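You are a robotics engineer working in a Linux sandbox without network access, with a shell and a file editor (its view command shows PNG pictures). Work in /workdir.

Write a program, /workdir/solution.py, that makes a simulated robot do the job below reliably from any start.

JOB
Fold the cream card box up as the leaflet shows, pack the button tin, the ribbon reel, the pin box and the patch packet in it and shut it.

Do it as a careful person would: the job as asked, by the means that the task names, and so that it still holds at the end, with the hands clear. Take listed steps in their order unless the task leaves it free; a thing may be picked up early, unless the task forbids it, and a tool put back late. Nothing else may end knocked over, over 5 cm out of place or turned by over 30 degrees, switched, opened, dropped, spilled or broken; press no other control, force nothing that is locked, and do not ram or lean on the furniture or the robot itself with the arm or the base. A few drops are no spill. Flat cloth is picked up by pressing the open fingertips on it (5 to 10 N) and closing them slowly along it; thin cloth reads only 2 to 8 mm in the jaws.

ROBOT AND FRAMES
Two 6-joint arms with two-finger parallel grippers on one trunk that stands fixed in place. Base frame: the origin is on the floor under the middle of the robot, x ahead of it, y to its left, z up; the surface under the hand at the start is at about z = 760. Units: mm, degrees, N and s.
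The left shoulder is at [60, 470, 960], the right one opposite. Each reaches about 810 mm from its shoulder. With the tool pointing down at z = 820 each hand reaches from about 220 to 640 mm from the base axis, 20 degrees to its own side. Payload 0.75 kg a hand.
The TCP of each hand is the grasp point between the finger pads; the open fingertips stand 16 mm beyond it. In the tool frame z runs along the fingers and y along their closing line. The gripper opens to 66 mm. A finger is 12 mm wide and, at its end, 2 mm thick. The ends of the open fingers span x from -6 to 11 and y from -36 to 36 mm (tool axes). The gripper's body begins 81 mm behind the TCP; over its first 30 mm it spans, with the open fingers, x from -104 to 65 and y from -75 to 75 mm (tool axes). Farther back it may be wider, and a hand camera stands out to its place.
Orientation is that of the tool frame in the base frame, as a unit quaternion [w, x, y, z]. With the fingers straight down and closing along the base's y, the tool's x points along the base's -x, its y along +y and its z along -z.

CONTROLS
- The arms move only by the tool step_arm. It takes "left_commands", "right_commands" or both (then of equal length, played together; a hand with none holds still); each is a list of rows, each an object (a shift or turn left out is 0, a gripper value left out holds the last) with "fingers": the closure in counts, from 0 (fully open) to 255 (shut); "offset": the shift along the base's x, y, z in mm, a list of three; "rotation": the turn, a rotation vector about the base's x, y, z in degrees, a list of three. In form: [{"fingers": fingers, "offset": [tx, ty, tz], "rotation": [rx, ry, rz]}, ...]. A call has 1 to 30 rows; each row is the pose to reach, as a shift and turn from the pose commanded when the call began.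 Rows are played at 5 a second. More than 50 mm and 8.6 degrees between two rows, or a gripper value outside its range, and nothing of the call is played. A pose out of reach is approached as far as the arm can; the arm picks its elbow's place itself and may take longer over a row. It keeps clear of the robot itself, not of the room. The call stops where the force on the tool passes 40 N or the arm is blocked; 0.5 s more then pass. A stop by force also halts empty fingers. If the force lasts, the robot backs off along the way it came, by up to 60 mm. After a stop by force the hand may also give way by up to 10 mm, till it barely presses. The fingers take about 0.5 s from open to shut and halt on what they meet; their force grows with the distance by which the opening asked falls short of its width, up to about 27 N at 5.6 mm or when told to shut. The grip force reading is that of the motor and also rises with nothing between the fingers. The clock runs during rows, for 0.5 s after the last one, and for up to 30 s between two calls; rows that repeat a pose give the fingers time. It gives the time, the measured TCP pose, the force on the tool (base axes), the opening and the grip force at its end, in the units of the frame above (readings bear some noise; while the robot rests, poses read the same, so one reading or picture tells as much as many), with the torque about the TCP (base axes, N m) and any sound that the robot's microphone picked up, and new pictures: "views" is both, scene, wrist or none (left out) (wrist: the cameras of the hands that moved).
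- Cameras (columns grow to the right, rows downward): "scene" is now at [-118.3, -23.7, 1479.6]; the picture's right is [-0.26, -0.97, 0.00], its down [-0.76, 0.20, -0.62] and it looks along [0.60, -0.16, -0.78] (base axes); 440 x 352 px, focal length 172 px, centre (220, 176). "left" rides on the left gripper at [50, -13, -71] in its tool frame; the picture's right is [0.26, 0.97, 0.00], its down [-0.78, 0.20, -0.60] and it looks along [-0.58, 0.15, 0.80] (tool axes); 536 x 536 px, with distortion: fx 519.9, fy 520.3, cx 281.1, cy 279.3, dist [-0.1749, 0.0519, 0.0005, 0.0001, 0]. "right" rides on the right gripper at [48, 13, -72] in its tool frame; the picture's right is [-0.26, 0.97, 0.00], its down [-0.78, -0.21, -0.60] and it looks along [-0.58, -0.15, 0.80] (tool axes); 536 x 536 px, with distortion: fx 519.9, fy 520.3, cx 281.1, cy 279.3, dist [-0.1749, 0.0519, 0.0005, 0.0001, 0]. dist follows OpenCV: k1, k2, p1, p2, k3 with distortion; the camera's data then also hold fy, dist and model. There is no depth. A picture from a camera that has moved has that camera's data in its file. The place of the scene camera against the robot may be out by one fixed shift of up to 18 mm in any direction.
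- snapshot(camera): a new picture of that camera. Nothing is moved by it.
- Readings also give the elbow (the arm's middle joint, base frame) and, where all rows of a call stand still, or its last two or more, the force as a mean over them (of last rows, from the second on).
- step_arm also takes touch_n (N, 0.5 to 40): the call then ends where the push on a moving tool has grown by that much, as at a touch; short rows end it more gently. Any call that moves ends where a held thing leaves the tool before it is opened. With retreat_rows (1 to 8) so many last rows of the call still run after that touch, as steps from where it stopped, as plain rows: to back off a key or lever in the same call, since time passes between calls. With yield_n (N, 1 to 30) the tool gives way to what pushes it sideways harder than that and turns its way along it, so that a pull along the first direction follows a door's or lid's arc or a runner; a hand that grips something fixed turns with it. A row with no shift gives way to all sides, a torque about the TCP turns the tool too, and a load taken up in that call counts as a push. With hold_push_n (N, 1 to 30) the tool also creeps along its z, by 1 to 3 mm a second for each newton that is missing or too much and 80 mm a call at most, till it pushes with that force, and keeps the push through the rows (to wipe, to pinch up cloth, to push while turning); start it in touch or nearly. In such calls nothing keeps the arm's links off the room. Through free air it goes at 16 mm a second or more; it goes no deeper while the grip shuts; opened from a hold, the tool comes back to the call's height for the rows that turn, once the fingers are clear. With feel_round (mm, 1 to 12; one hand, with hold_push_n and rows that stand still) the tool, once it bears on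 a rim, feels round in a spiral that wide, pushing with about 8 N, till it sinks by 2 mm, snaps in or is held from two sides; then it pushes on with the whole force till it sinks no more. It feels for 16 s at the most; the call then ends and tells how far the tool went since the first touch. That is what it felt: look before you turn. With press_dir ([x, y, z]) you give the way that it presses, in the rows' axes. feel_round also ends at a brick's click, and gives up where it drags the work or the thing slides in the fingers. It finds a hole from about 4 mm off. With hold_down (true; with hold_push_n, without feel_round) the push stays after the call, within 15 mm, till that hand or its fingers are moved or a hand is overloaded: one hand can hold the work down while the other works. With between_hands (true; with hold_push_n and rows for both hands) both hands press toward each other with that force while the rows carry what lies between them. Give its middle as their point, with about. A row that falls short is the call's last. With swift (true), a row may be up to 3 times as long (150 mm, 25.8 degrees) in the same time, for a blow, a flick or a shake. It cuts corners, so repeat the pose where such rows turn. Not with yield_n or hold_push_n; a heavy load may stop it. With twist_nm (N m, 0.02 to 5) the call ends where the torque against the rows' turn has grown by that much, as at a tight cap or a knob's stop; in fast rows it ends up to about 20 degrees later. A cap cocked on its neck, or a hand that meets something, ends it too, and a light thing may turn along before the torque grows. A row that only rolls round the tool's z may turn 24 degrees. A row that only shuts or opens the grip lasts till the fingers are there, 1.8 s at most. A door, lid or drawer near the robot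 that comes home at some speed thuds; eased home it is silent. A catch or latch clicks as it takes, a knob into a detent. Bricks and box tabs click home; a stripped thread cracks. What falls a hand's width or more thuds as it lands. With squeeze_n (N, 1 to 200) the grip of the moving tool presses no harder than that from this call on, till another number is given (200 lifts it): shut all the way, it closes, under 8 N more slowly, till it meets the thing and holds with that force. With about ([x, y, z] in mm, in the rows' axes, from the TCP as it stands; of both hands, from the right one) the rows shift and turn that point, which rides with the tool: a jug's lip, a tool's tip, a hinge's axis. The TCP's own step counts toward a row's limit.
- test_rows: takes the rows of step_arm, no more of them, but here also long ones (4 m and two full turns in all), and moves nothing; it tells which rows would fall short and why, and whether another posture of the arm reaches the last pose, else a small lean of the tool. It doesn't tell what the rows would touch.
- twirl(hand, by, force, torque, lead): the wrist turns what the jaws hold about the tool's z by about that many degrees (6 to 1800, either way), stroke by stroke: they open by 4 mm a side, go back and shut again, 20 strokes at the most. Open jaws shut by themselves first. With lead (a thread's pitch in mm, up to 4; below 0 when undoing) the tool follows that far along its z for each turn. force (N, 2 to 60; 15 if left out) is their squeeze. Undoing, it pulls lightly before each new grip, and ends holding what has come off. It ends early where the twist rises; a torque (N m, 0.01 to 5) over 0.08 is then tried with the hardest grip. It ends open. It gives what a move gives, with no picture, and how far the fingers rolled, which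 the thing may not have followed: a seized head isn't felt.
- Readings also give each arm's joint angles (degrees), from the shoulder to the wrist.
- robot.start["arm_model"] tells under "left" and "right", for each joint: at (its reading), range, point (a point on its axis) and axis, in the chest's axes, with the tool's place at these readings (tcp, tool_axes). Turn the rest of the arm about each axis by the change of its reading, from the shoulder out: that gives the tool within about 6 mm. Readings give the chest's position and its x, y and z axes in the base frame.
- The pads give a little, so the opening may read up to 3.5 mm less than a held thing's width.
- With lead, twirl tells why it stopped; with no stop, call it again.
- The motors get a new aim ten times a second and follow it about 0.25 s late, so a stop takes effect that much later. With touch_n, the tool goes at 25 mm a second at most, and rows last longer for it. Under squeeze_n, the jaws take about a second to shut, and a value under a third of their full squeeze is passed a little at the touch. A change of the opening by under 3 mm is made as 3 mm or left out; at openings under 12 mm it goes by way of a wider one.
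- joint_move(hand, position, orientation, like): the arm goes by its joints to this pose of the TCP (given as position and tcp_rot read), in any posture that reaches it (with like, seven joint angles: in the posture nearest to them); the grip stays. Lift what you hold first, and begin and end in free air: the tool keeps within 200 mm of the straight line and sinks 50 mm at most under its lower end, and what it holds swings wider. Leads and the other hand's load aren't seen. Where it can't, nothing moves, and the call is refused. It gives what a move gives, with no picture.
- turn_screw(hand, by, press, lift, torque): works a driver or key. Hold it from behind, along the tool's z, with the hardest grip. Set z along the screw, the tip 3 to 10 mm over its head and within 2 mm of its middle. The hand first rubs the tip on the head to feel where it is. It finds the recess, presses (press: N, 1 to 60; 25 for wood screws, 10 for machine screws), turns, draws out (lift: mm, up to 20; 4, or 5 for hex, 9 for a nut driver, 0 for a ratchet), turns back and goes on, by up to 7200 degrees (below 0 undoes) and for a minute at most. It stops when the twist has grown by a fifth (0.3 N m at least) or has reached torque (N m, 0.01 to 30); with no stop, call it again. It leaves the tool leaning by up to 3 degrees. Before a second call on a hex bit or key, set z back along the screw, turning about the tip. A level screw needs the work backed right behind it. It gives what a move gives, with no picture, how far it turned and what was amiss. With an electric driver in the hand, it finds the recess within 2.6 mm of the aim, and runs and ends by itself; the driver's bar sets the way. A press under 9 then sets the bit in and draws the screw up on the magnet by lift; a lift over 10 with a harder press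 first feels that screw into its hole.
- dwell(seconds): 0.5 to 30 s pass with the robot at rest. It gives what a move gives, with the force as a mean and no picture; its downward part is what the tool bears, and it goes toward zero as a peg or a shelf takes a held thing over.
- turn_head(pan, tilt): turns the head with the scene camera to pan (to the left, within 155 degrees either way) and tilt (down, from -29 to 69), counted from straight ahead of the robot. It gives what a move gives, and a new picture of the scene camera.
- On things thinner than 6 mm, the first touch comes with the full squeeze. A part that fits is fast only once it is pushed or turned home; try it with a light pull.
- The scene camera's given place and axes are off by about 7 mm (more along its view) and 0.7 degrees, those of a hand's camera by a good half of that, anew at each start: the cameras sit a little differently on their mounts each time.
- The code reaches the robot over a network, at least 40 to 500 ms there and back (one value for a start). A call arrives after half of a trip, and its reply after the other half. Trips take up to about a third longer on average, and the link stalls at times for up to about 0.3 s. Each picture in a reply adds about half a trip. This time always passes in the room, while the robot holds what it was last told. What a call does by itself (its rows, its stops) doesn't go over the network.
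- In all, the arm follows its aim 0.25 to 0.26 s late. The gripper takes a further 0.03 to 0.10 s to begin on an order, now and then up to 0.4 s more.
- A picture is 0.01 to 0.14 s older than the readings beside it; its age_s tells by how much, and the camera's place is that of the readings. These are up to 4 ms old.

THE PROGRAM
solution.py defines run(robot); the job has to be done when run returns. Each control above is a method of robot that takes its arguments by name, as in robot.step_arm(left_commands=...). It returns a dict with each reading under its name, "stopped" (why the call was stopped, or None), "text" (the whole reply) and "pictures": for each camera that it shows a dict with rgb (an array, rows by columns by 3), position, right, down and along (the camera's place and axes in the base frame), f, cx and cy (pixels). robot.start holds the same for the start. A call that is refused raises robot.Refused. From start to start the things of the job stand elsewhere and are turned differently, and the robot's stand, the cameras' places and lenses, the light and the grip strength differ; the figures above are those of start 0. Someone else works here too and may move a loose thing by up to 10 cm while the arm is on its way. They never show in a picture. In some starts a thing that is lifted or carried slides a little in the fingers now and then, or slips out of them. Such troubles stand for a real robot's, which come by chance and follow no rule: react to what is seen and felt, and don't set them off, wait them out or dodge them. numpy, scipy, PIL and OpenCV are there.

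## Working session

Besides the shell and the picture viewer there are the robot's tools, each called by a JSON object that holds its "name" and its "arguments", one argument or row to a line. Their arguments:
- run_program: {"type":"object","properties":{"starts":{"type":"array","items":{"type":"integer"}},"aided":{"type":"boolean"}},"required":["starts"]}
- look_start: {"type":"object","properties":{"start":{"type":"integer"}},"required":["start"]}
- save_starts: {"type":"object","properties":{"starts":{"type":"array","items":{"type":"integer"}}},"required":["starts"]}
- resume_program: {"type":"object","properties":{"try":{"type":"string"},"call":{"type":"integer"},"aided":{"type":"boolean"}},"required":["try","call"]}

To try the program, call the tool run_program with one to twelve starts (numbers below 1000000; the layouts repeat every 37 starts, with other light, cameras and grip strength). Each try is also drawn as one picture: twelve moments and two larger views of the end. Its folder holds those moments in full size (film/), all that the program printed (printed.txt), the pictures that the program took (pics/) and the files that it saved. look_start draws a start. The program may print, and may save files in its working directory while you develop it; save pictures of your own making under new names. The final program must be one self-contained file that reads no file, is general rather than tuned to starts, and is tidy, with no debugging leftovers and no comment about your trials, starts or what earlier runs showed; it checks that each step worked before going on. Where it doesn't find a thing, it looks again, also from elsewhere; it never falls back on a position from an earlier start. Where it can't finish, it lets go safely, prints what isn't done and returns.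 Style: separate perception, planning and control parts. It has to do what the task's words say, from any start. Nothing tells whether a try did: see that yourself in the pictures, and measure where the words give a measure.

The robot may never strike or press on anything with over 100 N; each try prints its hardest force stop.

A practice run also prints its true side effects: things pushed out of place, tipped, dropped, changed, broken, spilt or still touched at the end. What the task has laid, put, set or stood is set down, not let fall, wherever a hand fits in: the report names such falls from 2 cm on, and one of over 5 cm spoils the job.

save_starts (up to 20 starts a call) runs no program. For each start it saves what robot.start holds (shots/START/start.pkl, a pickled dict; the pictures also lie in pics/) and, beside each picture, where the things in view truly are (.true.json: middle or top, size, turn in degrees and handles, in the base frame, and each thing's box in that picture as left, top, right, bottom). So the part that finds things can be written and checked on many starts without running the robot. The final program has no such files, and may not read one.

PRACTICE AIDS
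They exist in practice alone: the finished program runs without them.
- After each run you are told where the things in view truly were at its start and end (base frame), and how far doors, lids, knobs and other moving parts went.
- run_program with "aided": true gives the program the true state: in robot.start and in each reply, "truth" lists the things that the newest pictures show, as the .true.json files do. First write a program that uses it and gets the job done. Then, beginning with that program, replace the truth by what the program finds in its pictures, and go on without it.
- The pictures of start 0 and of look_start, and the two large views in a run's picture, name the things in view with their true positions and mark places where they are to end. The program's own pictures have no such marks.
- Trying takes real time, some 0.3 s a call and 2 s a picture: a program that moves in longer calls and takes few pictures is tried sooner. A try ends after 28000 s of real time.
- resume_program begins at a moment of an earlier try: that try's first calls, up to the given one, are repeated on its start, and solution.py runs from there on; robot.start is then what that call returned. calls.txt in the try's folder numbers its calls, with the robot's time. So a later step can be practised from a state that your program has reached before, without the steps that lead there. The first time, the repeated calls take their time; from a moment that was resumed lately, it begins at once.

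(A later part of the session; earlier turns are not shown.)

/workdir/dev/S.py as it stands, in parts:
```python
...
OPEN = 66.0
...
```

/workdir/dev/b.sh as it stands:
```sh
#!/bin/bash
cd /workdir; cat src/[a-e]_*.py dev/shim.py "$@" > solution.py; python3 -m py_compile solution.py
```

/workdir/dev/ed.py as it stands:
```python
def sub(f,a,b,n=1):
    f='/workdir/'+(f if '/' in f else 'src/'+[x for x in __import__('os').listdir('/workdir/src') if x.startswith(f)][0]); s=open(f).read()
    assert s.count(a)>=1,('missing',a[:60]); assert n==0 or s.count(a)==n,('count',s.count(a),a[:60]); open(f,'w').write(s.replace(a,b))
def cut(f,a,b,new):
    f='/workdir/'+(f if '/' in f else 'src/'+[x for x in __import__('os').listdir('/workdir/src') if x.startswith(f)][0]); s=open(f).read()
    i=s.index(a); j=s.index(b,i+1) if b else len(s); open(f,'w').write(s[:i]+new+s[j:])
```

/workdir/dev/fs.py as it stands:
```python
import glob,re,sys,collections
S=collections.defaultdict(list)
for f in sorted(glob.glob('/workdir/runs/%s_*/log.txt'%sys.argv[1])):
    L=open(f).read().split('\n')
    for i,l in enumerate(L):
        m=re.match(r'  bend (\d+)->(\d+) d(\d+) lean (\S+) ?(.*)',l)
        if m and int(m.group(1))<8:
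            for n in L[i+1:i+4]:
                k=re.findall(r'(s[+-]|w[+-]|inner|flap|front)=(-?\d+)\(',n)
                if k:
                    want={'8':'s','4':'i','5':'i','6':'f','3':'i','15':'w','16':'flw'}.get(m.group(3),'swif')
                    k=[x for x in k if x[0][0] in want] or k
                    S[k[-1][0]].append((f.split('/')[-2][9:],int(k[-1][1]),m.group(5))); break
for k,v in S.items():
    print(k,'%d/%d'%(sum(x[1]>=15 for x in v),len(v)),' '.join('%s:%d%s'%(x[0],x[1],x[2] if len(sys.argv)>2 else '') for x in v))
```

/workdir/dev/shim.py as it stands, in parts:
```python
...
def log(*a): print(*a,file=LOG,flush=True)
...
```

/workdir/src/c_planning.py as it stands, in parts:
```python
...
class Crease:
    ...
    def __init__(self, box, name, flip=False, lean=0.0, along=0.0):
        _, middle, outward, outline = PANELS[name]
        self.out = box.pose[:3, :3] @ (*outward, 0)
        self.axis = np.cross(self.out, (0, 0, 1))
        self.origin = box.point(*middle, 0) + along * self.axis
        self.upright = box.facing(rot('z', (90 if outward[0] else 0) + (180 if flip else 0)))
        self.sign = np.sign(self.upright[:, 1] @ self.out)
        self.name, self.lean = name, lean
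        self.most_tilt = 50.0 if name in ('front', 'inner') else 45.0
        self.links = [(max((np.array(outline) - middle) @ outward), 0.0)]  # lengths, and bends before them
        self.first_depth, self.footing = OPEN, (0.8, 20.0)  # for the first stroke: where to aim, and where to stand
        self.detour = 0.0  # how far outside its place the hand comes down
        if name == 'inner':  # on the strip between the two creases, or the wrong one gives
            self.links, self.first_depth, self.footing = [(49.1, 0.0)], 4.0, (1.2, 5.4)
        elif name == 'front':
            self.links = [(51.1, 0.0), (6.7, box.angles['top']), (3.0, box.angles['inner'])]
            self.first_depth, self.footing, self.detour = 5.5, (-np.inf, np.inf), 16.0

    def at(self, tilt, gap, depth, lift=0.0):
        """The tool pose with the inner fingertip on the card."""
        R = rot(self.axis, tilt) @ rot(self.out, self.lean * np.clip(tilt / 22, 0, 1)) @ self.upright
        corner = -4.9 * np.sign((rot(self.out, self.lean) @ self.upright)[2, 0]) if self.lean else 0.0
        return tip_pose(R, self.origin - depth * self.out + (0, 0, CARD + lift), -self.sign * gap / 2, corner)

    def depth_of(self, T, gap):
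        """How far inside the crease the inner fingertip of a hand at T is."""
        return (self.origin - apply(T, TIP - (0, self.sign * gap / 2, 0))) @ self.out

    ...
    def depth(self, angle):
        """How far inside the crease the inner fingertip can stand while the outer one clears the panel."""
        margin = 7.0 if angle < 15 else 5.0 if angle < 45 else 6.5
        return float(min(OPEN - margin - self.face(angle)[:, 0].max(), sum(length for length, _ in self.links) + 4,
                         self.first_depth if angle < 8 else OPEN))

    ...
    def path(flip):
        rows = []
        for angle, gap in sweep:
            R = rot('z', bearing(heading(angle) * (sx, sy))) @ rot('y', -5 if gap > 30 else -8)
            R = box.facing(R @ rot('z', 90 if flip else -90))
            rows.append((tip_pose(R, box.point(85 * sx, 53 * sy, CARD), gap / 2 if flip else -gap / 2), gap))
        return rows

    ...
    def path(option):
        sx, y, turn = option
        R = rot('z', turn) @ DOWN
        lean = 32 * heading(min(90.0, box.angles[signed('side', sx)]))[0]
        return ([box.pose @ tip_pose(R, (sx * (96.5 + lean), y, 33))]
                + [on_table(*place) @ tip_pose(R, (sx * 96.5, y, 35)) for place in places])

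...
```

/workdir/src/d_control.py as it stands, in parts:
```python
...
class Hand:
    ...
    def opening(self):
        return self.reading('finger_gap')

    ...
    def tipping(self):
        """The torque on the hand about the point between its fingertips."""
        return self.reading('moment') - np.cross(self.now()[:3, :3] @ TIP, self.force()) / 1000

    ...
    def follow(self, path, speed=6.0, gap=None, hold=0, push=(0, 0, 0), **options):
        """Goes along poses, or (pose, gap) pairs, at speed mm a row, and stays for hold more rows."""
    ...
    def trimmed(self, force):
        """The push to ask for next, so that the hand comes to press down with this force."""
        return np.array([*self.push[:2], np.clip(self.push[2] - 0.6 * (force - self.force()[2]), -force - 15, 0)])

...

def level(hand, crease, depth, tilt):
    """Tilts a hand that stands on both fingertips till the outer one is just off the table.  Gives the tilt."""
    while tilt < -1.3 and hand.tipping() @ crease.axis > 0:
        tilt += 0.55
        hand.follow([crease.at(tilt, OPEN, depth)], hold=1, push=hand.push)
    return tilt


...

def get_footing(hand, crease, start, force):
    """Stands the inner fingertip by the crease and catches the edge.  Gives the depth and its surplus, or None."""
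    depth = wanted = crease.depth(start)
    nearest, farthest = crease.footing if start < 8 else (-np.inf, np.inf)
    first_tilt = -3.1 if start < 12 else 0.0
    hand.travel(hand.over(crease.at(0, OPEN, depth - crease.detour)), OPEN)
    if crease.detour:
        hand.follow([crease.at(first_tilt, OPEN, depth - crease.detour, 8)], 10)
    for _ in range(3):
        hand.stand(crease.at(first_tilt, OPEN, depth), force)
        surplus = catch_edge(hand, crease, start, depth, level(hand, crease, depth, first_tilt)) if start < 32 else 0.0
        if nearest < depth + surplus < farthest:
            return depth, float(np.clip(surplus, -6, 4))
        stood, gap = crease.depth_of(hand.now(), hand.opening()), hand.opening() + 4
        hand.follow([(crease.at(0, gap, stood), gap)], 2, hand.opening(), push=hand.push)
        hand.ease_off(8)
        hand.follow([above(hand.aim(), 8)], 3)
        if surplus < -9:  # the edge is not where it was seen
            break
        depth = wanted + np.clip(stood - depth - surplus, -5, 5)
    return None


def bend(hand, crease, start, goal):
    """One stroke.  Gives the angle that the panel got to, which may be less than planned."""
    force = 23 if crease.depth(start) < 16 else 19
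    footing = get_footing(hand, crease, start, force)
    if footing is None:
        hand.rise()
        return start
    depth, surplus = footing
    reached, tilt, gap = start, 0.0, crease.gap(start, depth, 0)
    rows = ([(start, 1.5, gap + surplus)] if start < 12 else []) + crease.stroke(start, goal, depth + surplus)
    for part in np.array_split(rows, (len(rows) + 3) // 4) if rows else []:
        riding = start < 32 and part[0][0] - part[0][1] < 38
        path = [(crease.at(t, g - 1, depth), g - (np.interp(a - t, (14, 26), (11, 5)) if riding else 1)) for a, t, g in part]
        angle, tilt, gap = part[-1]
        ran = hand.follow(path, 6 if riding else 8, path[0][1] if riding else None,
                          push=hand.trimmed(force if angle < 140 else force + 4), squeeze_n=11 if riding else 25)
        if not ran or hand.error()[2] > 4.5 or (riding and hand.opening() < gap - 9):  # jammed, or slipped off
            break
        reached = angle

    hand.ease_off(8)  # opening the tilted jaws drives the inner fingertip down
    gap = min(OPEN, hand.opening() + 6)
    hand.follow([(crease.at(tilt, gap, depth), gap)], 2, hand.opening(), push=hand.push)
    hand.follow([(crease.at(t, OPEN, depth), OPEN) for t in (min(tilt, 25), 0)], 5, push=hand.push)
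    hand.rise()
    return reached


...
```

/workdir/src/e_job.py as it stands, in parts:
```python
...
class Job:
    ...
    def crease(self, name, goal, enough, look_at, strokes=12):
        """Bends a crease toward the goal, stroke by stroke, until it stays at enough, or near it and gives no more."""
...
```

```bash
cd /workdir/dev; cat > p1.py <<'E'
from ed import *
cut('d','def level(hand, crease, depth, tilt):','def get_footing','''def outer_bears(hand, crease):
    """Whether the outer fingertip of a hand that stands at a crease takes a good part of its push."""
    return hand.tipping() @ crease.axis > -0.15


def level(hand, crease, depth, tilt):
    """Tilts a hand that stands on both fingertips till the outer one is just off the table.  Gives the tilt."""
    while tilt < -1.3 and outer_bears(hand, crease):
        tilt += 0.4
        hand.follow([crease.at(tilt, OPEN, depth)], hold=1, push=hand.push)
    return tilt


def catch_edge(hand, crease, start, depth, tilt):
    """Closes the outer finger on the panel's edge.  Gives how much farther in than planned the inner one stands."""
    gap = crease.gap(start, depth, tilt)
    hand.follow([(crease.at(tilt, gap + 2, depth), gap + 2)], 1.5, push=hand.push, squeeze_n=9)
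    hand.follow([crease.at(tilt, gap, depth)], 5, gap=gap - 13, hold=3, push=hand.push)
    for _ in range(4 if start < 5 and depth > 7 else 0):  # down the cut face, as low as the table lets it
        if not outer_bears(hand, crease):
            tilt -= 0.3
            hand.follow([crease.at(tilt, gap, depth)], hold=1, push=hand.push)
    for raised in np.arange(tilt + 0.7, -0.6, 0.7):  # gently, while the fingertip may be caught on the table
        hand.follow([crease.at(raised, gap, depth)], hold=2, push=hand.push,
                    squeeze_n=9 if outer_bears(hand, crease) else crease.squeeze(start))
    return hand.opening() - gap + 1


''')
sub('d','''    force = 23 if crease.depth(start) < 16 else 19
''','''    force = 26 if start < 5 else 23 if crease.depth(start) < 16 else 19
''')
sub('d','''        ran = hand.follow(path, 6 if riding else 8, path[0][1] if riding else None,
                          push=hand.trimmed(force if angle < 140 else force + 4), squeeze_n=11 if riding else 25)
''','''        ran = hand.follow(path, 8 if not riding else 3 if start < 5 and angle < 25 else 6, path[0][1] if riding else None,
                          push=hand.trimmed(force if angle < 140 else max(force, 23) + 2),
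                          squeeze_n=crease.squeeze(start) if riding else 25)
''')
sub('d','max(force, 23) + 2','force + 4')
sub('c','''    def depth_of(self, T, gap):''','''    def squeeze(self, angle):
        """How hard the edge is pinched.  Friction alone lifts a flat panel, but a hard pinch drags the inner tip."""
        return 15 if angle < 5 and self.first_depth > 7 else 11

    def depth_of(self, T, gap):''')
sub('c','[(49.1, 0.0)], 4.0, (1.2, 5.4)','[(49.1, 0.0)], 5.3, (1.2, 5.4)')
E
python3 p1.py; cat > x1.py <<'E'
def setup(job): OPT['before']='fold_ears'
def extra(job):
    for name,look,goal in (('inner',(0,110),165),('flap',(0,-270),104),('wing+',(40,-230),176),('wing-',(-40,-230),176)):
        log('==',name)
        try: job.crease(name,goal,15,look,strokes=5)
        except Unfinished as e: log('  GAVE UP',e)
E
cd ..; dev/b.sh dev/x1.py
```

```text
(no output)
```

{"name": "run_program", "arguments": {
  "starts": [27,10,14],
  "aided": true
}}

```text
start 27: the program ran to its end; ended at 299 s after 153 calls; force stops 1, the hardest at 40 N; side effects: none; picture: runs/102_start27/film.png
truly, at the start (base frame, mm): cream card box middle [405.0, -202.0, 761.0], turned 178.0 degrees; button tin middle [392.0, 184.0, 774.0], turned -83.0 degrees; cream card box inside top [405.0, -204.0, 763.0], turned 178.0 degrees; ribbon reel middle [317.0, 88.0, 774.0], turned -83.0 degrees; pin box middle [402.0, 98.0, 773.0], turned -83.0 degrees; patch packet middle [306.0, 173.0, 774.0], turned -83.0 degrees; wooden tray middle [354.0, 136.0, 766.0], turned -83.0 degrees; cream card box right front ear middle [288.0, -80.0, 761.0], turned to -0.0 degrees (shut 90.0, open 0.0); cream card box right side middle [283.0, -197.0, 761.0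], turned to 0.0 degrees (shut 90.0, open 0.0); cream card box inner wall middle [412.0, -27.0, 761.0], turned to 0.0 degrees (shut 90.0, open 0.0); cream card box front wall middle [410.0, -85.0, 761.0], turned to -0.0 degrees (shut 90.0, open 0.0); cream card box wall top middle [411.0, -56.0, 761.0], turned to 0.0 degrees (shut 90.0, open 0.0); cream card box right back ear middle [279.0, -314.0, 761.0], turned to 0.0 degrees (shut 90.0, open 0.0); cream card box left front ear middle [531.0, -89.0, 761.0], turned to -0.0 degrees (shut 90.0, open 0.0); cream card box back wall middle [401.0, -319.0, 761.0], turned to -0.0 degrees (shut 90.0, open 0.0); cream card box left side middle [527.0, -207.0, 761.0], turned to -0.0 degrees (shut 90.0, open 0.0)
truly, at the end (base frame, mm): cream card box middle [388.0, -250.0, 762.0], turned 180.0 degrees; button tin middle [392.0, 184.0, 774.0], turned -83.0 degrees; cream card box inside top [388.0, -251.0, 763.0], turned 180.0 degrees; ribbon reel middle [317.0, 88.0, 774.0], turned -83.0 degrees; pin box middle [402.0, 98.0, 773.0], turned -83.0 degrees; patch packet middle [306.0, 173.0, 774.0], turned -83.0 degrees; wooden tray middle [354.0, 136.0, 766.0], turned -83.0 degrees; cream card box inner wall middle [388.0, -75.0, 762.0], turned to 0.0 degrees (shut 90.0, open 0.0); cream card box wall top middle [388.0, -103.0, 762.0], turned to -0.0 degrees (shut 90.0, open 0.0); cream card box front wall middle [388.0, -132.0, 762.0], turned to 0.0 degrees (shut 90.0, open 0.0); cream card box right front ear middle [284.0, -132.0, 786.0], turned to -1.2 degrees (shut 90.0, open 0.0); cream card box left front ear middle [510.0, -132.0, 762.0], turned to 0.1 degrees (shut 90.0, open 0.0); cream card box lid middle [387.0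, -479.0, 761.0], turned to -0.0 degrees (shut 90.0, open 0.0); cream card box right lid wing middle [275.0, -482.0, 762.0], turned to 0.0 degrees (shut 90.0, open 0.0); cream card box lid flap middle [387.0, -586.0, 762.0], turned to 0.0 degrees (shut 90.0, open 0.0); cream card box right back ear middle [284.0, -366.0, 786.0], turned to -1.2 degrees (shut 90.0, open 0.0)
truly, parts that move: cream card box right front ear turns from 90 (shut) to 0 (open) degrees: -0 at the start, -4.7 to -0 on the way, -1.2 at the end; cream card box right side turns from 90 (shut) to 0 (open) degrees: 0 at the start, 0 to 136.9 on the way, 75.9 at the end; cream card box inner wall turns from 90 (shut) to 0 (open) degrees: 0 at the start, 0 to 0 on the way, 0 at the end; cream card box front wall turns from 90 (shut) to 0 (open) degrees: -0 at the start, -0 to 0.1 on the way, 0 at the end; cream card box wall top turns from 90 (shut) to 0 (open) degrees: 0 at the start, 0 to 0 on the way, -0 at the end; cream card box right back ear turns from 90 (shut) to 0 (open) degrees: 0 at the start, -4.7 to 0 on the way, -1.2 at the end; cream card box left front ear turns from 90 (shut) to 0 (open) degrees: -0 at the start, -0 to 0.1 on the way, 0.1 at the end; cream card box back wall turns from 90 (shut) to 0 (open) degrees: -0 at the start, -0 to -0 on the way, 0 at the end
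FAIL the left hand's camera does not make out the blank

start 10: the program ran to its end; ended at 1068 s after 512 calls; force stops 2, the hardest at 45 N; side effects: none; picture: runs/102_start10/film.png
truly, at the start (base frame, mm): cream card box middle [394.0, -154.0, 761.0], turned 169.0 degrees; button tin middle [445.0, 169.0, 774.0], turned -175.0 degrees; cream card box inside top [394.0, -155.0, 763.0], turned 169.0 degrees; ribbon reel middle [353.0, 248.0, 774.0], turned -175.0 degrees; pin box middle [359.0, 163.0, 773.0], turned -175.0 degrees; patch packet middle [438.0, 255.0, 774.0], turned -175.0 degrees; wooden tray middle [399.0, 209.0, 766.0], turned -175.0 degrees; cream card box right front ear middle [297.0, -15.0, 761.0], turned to -0.0 degrees (shut 90.0, open 0.0); cream card box front wall middle [416.0, -38.0, 761.0], turned to -0.0 degrees (shut 90.0, open 0.0); cream card box right side middle [274.0, -131.0, 761.0], turned to 0.0 degrees (shut 90.0, open 0.0); cream card box wall top middle [422.0, -10.0, 761.0], turned to -0.0 degrees (shut 90.0, open 0.0); cream card box inner wall middle [427.0, 18.0, 761.0], turned to -0.0 degrees (shut 90.0, open 0.0); cream card box left front ear middle [536.0, -61.0, 761.0], turned to -0.0 degrees (shut 90.0, open 0.0); cream card box right back ear middle [253.0, -245.0, 761.0], turned to 0.0 degrees (shut 90.0, open 0.0); cream card box back wall middle [372.0, -269.0, 761.0], turned to -0.0 degrees (shut 90.0, open 0.0); cream card box left side middle [514.0, -177.0, 761.0], turned to 0.0 degrees (shut 90.0, open 0.0)
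truly, at the end (base frame, mm): cream card box middle [403.0, -232.0, 762.0], turned -174.0 degrees; button tin middle [445.0, 169.0, 774.0], turned -175.0 degrees; cream card box inside top [404.0, -234.0, 763.0], turned -174.0 degrees; ribbon reel middle [353.0, 248.0, 774.0], turned -175.0 degrees; pin box middle [359.0, 163.0, 773.0], turned -175.0 degrees; patch packet middle [438.0, 255.0, 774.0], turned -175.0 degrees; cream card box right back ear middle [312.0, -359.0, 786.0], turned to -7.1 degrees (shut 90.0, open 0.0); cream card box right side middle [304.0, -242.0, 787.0], turned to 82.7 degrees (shut 90.0, open 0.0); cream card box back wall middle [415.0, -349.0, 762.0], turned to -0.0 degrees (shut 90.0, open 0.0); cream card box right lid wing middle [318.0, -475.0, 773.0], turned to 33.8 degrees (shut 90.0, open 0.0); cream card box lid middle [426.0, -461.0, 761.0], turned to 0.0 degrees (shut 90.0, open 0.0); cream card box left back ear middle [518.0, -338.0, 786.0], turned to -10.8 degrees (shut 90.0, open 0.0); cream card box left side middle [502.0, -223.0, 787.0], turned to 84.7 degrees (shut 90.0, open 0.0); cream card box right front ear middle [289.0, -126.0, 786.0], turned to -6.9 degrees (shut 90.0, open 0.0); cream card box left lid wing middle [535.0, -453.0, 771.0], turned to 27.8 degrees (shut 90.0, open 0.0); cream card box front wall middle [392.0, -116.0, 762.0], turned to 0.0 degrees (shut 90.0, open 0.0)
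truly, parts that move: cream card box right front ear turns from 90 (shut) to 0 (open) degrees: -0 at the start, -21.7 to -0 on the way, -6.9 at the end; cream card box front wall turns from 90 (shut) to 0 (open) degrees: -0 at the start, -0.3 to 0.5 on the way, 0 at the end; cream card box right side turns from 90 (shut) to 0 (open) degrees: 0 at the start, 0 to 146.2 on the way, 82.7 at the end; cream card box wall top turns from 90 (shut) to 0 (open) degrees: -0 at the start, -0 to 10.2 on the way, -0 at the end; cream card box inner wall turns from 90 (shut) to 0 (open) degrees: -0 at the start, -0 to 45 on the way, 20 at the end; cream card box left front ear turns from 90 (shut) to 0 (open) degrees: -0 at the start, -27.8 to -0 on the way, -10.7 at the end; cream card box right back ear turns from 90 (shut) to 0 (open) degrees: 0 at the start, -21.9 to 0 on the way, -7.1 at the end; cream card box back wall turns from 90 (shut) to 0 (open) degrees: -0 at the start, -0.5 to 2.3 on the way, -0 at the end

start 14: the program ran to its end; ended at 976 s after 493 calls; force stops 2, the hardest at 43 N; side effects: none; picture: runs/102_start14/film.png
truly, at the start (base frame, mm): cream card box middle [347.0, -204.0, 761.0], turned -175.0 degrees; button tin middle [426.0, 180.0, 774.0], turned -87.0 degrees; cream card box inside top [347.0, -206.0, 763.0], turned -175.0 degrees; ribbon reel middle [344.0, 89.0, 774.0], turned -87.0 degrees; pin box middle [430.0, 94.0, 773.0], turned -87.0 degrees; patch packet middle [340.0, 175.0, 774.0], turned -87.0 degrees; wooden tray middle [385.0, 135.0, 766.0], turned -87.0 degrees; cream card box inner wall middle [333.0, -30.0, 761.0], turned to 0.0 degrees (shut 90.0, open 0.0); cream card box wall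 top middle [335.0, -58.0, 761.0], turned to -0.0 degrees (shut 90.0, open 0.0); cream card box front wall middle [337.0, -87.0, 761.0], turned to -0.0 degrees (shut 90.0, open 0.0); cream card box left front ear middle [459.0, -77.0, 761.0], turned to -0.0 degrees (shut 90.0, open 0.0); cream card box right front ear middle [215.0, -97.0, 761.0], turned to 0.0 degrees (shut 90.0, open 0.0); cream card box right side middle [225.0, -214.0, 761.0], turned to 0.0 degrees (shut 90.0, open 0.0); cream card box left side middle [468.0, -194.0, 761.0], turned to 0.0 degrees (shut 90.0, open 0.0); cream card box back wall middle [356.0, -321.0, 761.0], turned to -0.0 degrees (shut 90.0, open 0.0); cream card box right back ear middle [234.0, -330.0, 761.0], turned to 0.0 degrees (shut 90.0, open 0.0)
truly, at the end (base frame, mm): cream card box middle [405.0, -241.0, 762.0], turned -178.0 degrees; button tin middle [426.0, 180.0, 774.0], turned -87.0 degrees; cream card box inside top [405.0, -242.0, 763.0], turned -178.0 degrees; ribbon reel middle [344.0, 89.0, 774.0], turned -87.0 degrees; pin box middle [430.0, 94.0, 773.0], turned -87.0 degrees; patch packet middle [340.0, 175.0, 774.0], turned -87.0 degrees; cream card box right back ear middle [306.0, -360.0, 786.0], turned to -0.3 degrees (shut 90.0, open 0.0); cream card box right lid wing middle [301.0, -477.0, 766.0], turned to 14.0 degrees (shut 90.0, open 0.0); cream card box right side middle [302.0, -244.0, 786.0], turned to 76.7 degrees (shut 90.0, open 0.0); cream card box back wall middle [408.0, -358.0, 762.0], turned to -0.0 degrees (shut 90.0, open 0.0); cream card box lid middle [412.0, -470.0, 761.0], turned to 0.0 degrees (shut 90.0, open 0.0); blue shorts middle [319.0, 491.0, 791.0], its own corners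 (two of the hem, then the upper outer ends) [[270.0, 507.0, 761.0], [312.0, 391.0, 761.0], [353.0, 440.0, 761.0], [350.0, 485.0, 761.0]], the middle of its top edge [412.0, 521.0, 765.0], 26% lying open; cream card box left back ear middle [513.0, -354.0, 785.0], turned to -1.2 degrees (shut 90.0, open 0.0); cream card box right front ear middle [298.0, -126.0, 786.0], turned to -0.3 degrees (shut 90.0, open 0.0); cream card box lid flap middle [415.0, -575.0, 770.0], turned to 24.0 degrees (shut 90.0, open 0.0); cream card box left lid wing middle [521.0, -470.0, 772.0], turned to 32.7 degrees (shut 90.0, open 0.0)
truly, parts that move: cream card box inner wall turns from 90 (shut) to 0 (open) degrees: 0 at the start, 0 to 45.8 on the way, 20.8 at the end; cream card box wall top turns from 90 (shut) to 0 (open) degrees: -0 at the start, -0.1 to 8.9 on the way, -0 at the end; cream card box front wall turns from 90 (shut) to 0 (open) degrees: -0 at the start, -0.2 to 0.1 on the way, 0.1 at the end; cream card box left front ear turns from 90 (shut) to 0 (open) degrees: -0 at the start, -5.2 to -0 on the way, -0.6 at the end; cream card box right front ear turns from 90 (shut) to 0 (open) degrees: 0 at the start, -7.3 to 0.2 on the way, -0.3 at the end; cream card box right side turns from 90 (shut) to 0 (open) degrees: 0 at the start, -0.1 to 137.9 on the way, 76.7 at the end; cream card box left side turns from 90 (shut) to 0 (open) degrees: 0 at the start, 0 to 136.5 on the way, 71.3 at the end; cream card box back wall turns from 90 (shut) to 0 (open) degrees: -0 at the start, -0.3 to 1.5 on the way, -0 at the end
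```

```bash
cd /workdir; python3 dev/fs.py 102 v; grep -h "FAIL\|STOP\|GAVE\|END" runs/102_*/log.txt
```

```text
s- 2/5 10:5[-3.1 7.5] 10:24[-3.1 7.8] 14:6[-2.3 4.1] 14:25[-2.3 7.1] 27:9[-2.3 2.5]
s+ 2/5 10:8[-2.3 6.9] 10:17[-2.3 10.4] 14:0[-2.7 -2.6] 14:8[-2.3 6.9] 14:27[-2.3 9.5]
inner 2/2 10:20[-2.3 4.6] 14:21[-2.3 3.4]
flap 0/2 10:7[-2.3 14.4] 14:8[-2.3 13.9]
w+ 1/3 10:8[-2.7 14.9] 10:28[-2.3 12.7] 14:11[-2.7 14.2]
w- 0/4 10:1[-3.1 3.2] 10:14[-2.3 15.2] 14:0[-2.7 4.9] 14:14[-2.7 10.8]
  STOP row 2 (right hand):  at 45 N  t951 catch_edge:2300 catch_edge:1565
  STOP row 6 (right hand):  at 42 N  t989 stand:1517 press:1504
END 1066.8 fe-=-7 s-=83 inner=20 fe+=-11 be-=-7 s+=85 w-=34 be+=-11 flap=18 w+=28
  STOP row 3 (right hand):  at 40 N  t256 bend:2302 bend:1609
  STOP row 2 (right hand):  at 43 N  t899 catch_edge:2300 catch_edge:1565
END 975.4 inner=21 fe+=-1 s-=77 s+=71 w-=14 be+=-1 w+=33 flap=24
  STOP row 6 (right hand):  at 40 N  t100 bend:2302 bend:1609
FAIL Unfinished("the left hand's camera does not make out the blank") [('fold_sides', 1928), ('calibrate', 2295), ('calibrate', 1845)]
END 298.6 fe-=-1 s-=76 be-=-1
```

```bash
cd /workdir; cat runs/102_start27/log.txt | cut -c1-200 | tail -30; ls runs/102_start27 | head -30
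```

```text
 t54 cal right [-0.0 -0.1 -0.2 2.3 -1.4 -1.4 -0.3 0.3 0.2 0.2 -2.5 1.3] [1.5 5.7 0.5]
CK find_work 63.1 
 t68 r v11 [405 -195 -1] [-0 7 1] 0.95/91 
  STOP row 6 (right hand):  at 40 N  t100 bend:2302 bend:1609
  bend 0->15 d8 lean 0 [-2.3 2.5]
 t110 r v12 [410 -196 -2] [2 6 0] 0.97/132 s-=9(+0 1.0)
  bend 9->59 d9 lean 0 [-1.9 9.4]
 t144 r v13 [415 -196 -2] [3 5 1] 0.93/209 s-=25(-1 1.0)
  bend 24->79 d14 lean 0 [15.9]
 t175 r v14 [414 -196 -2] [2 5 1] 0.81/270 s-=42(-0 0.7)
  bend 41->151 d22 lean 0 
 t205 r v15 [417 -193 -2] [3 7 1] 0.77/187 s-=76(+24 0.8)
 t223 r v16 [392 -244 1] [4 6 1] 0.79/174 s-=76(+25 0.7)
FAIL Unfinished("the left hand's camera does not make out the blank") [('fold_sides', 1928), ('calibrate', 2295), ('calibrate', 1845)]
END 298.6 fe-=-1 s-=76 be-=-1
calls.txt
ck_find_work.pkl
film
film.png
log.txt
pics
printed.txt
solution.py
trace.txt
v001.pkl
v001.png
v002.pkl
v002.png
v003.pkl
v003.png
v004.pkl
v004.png
v005.pkl
v005.png
v006.pkl
v006.png
v007.pkl
v007.png
v008.pkl
v008.png
v009.pkl
v009.png
v010.pkl
v010.png
v011.pkl
```

```bash
cd /workdir; grep -n "def " src/b_perception.py; sed -n '/^def adjust_arm/,/^def colour_map/p' src/b_perception.py
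```

```text
10:    def __init__(self, picture, T=None):
24:    def mask_fingers(self, mount, gap, margin):
31:    def pixels(self, X):
41:    def project(self, points):
44:    def on_level(self, uv, height):
49:    def shows(self, uv):
54:    def darkening(self, uv, normals, blur):
67:    def __init__(self, view, box, camera=None, among=NAMES):
121:    def select(self, mask):
126:    def swing_with(self, name):
132:    def placed(self, angles):
138:    def strength(self, view, uv, blur):
143:    def match(self, view, reach):
157:    def misfit(self, view, to_camera, angles):
162:def beyond(name):
167:def search_place(view, box, reach, turn, step, blur):
189:def search_angle(view, box, camera, name):
208:    def __init__(self, view, box, play=(0.3, 1.0), reach=10.0):
227:    def box(self, x=None):
231:    def camera(self, x=None):
234:    def visible(self, among):
238:    def refine(self, reach, among):
245:        def residuals(x):
254:    def agreement(self, name=None):
260:    def merit(self):
264:    def sound(self):
270:    def edge_on(self, name):
275:    def shows(self, name):
279:    def confirms(self, name):
282:    def result(self):
289:def find_box(view, box):
291:    def fit_within(reach, turn, step):
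320:def find_blank(view):
334:def adjust_arm(arm, fits, box, box_known):
341:    def misfits(x):
347:    def residuals(x):
355:def fit_blank(arm, view, box, rough):
364:def calibrate_arm(arm, views, box, box_known):
377:def colour_map(rgb, hue, pale=0.15):
384:def plan_view(view, centre, half, step, height):
391:def patch_map(view, name, centre, half):
401:def colour_peaks(view, name, centre, half, count=3):
410:def find_tray(view):
434:def fit_thing(view, name, patch):
443:        def misfit(x):
457:def find_thing(view, name):
def adjust_arm(arm, fits, box, box_known):
    """Sets the arm's offsets, and the box's pose unless it is known, so that the fitted pictures agree."""
    start = place_of(box.pose)
    points = [fit.edges.placed(box.angles) for fit in fits]
    # Where the other arm has told the box's pose, this arm's foot takes up that arm's error.
    spread = np.r_[OFFSET_SPREAD, (12, 12, 1, 0.01, 0.01, 0.01) if box_known else (1, 1, 1, 30, 30, 5)]

    def misfits(x):
        arm.offsets = x[:18]
        for fit, placed in zip(fits, points):
            to_camera = inv(arm.camera(fit.view.joints)) @ on_table(*x[18:])
            yield ((fit.view.pixels(apply(to_camera, placed)) - fit.edges.found) * fit.edges.normals).sum(1)

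    def residuals(x):
        priors = (x - np.r_[np.zeros(18), start]) / spread
        return np.concatenate([priors] + [misfit * 10 / np.sqrt(len(misfit)) for misfit in misfits(x)])

    x = least_squares(residuals, np.r_[arm.offsets, start], x_scale=np.r_[OFFSET_SPREAD, 1, 1, 1, 3, 3, 1]).x
    return Box(on_table(*x[18:]), box.angles, box.doubt), [np.sqrt(np.mean(misfit ** 2)) for misfit in misfits(x)]


def fit_blank(arm, view, box, rough):
    """The blank in a picture by a camera whose pose is roughly or fairly well known; None if unclear."""
    view.pose = arm.camera(view.joints)
    search = (72, 10, 4.0, 4.0) if rough else (15, 3, 3.0, 3.0)
    fit = Fit(view, Box(search_place(view, box, *search), box.angles), play=(3.0, 10.0) if rough else (1.0, 4.0))
    share, due = fit.agreement()
    return fit if share > (0.7 if any(box.angles.values()) else 0.85) and due > 70 else None


def calibrate_arm(arm, views, box, box_known):
    """Learns an arm's offsets from pictures of the blank.  Gives the box, and how many pictures agree."""
    fits = []
    for rough in (True, False, False):
        fits = [fit for fit in (fit_blank(arm, view, box, rough) for view in views) if fit]
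        while fits:
            box, errors = adjust_arm(arm, fits, box, box_known)
            if max(errors) < 1.8:
                break
            fits.pop(int(np.argmax(errors)))
    return box, len(fits)


def colour_map(rgb, hue, pale=0.15):
```

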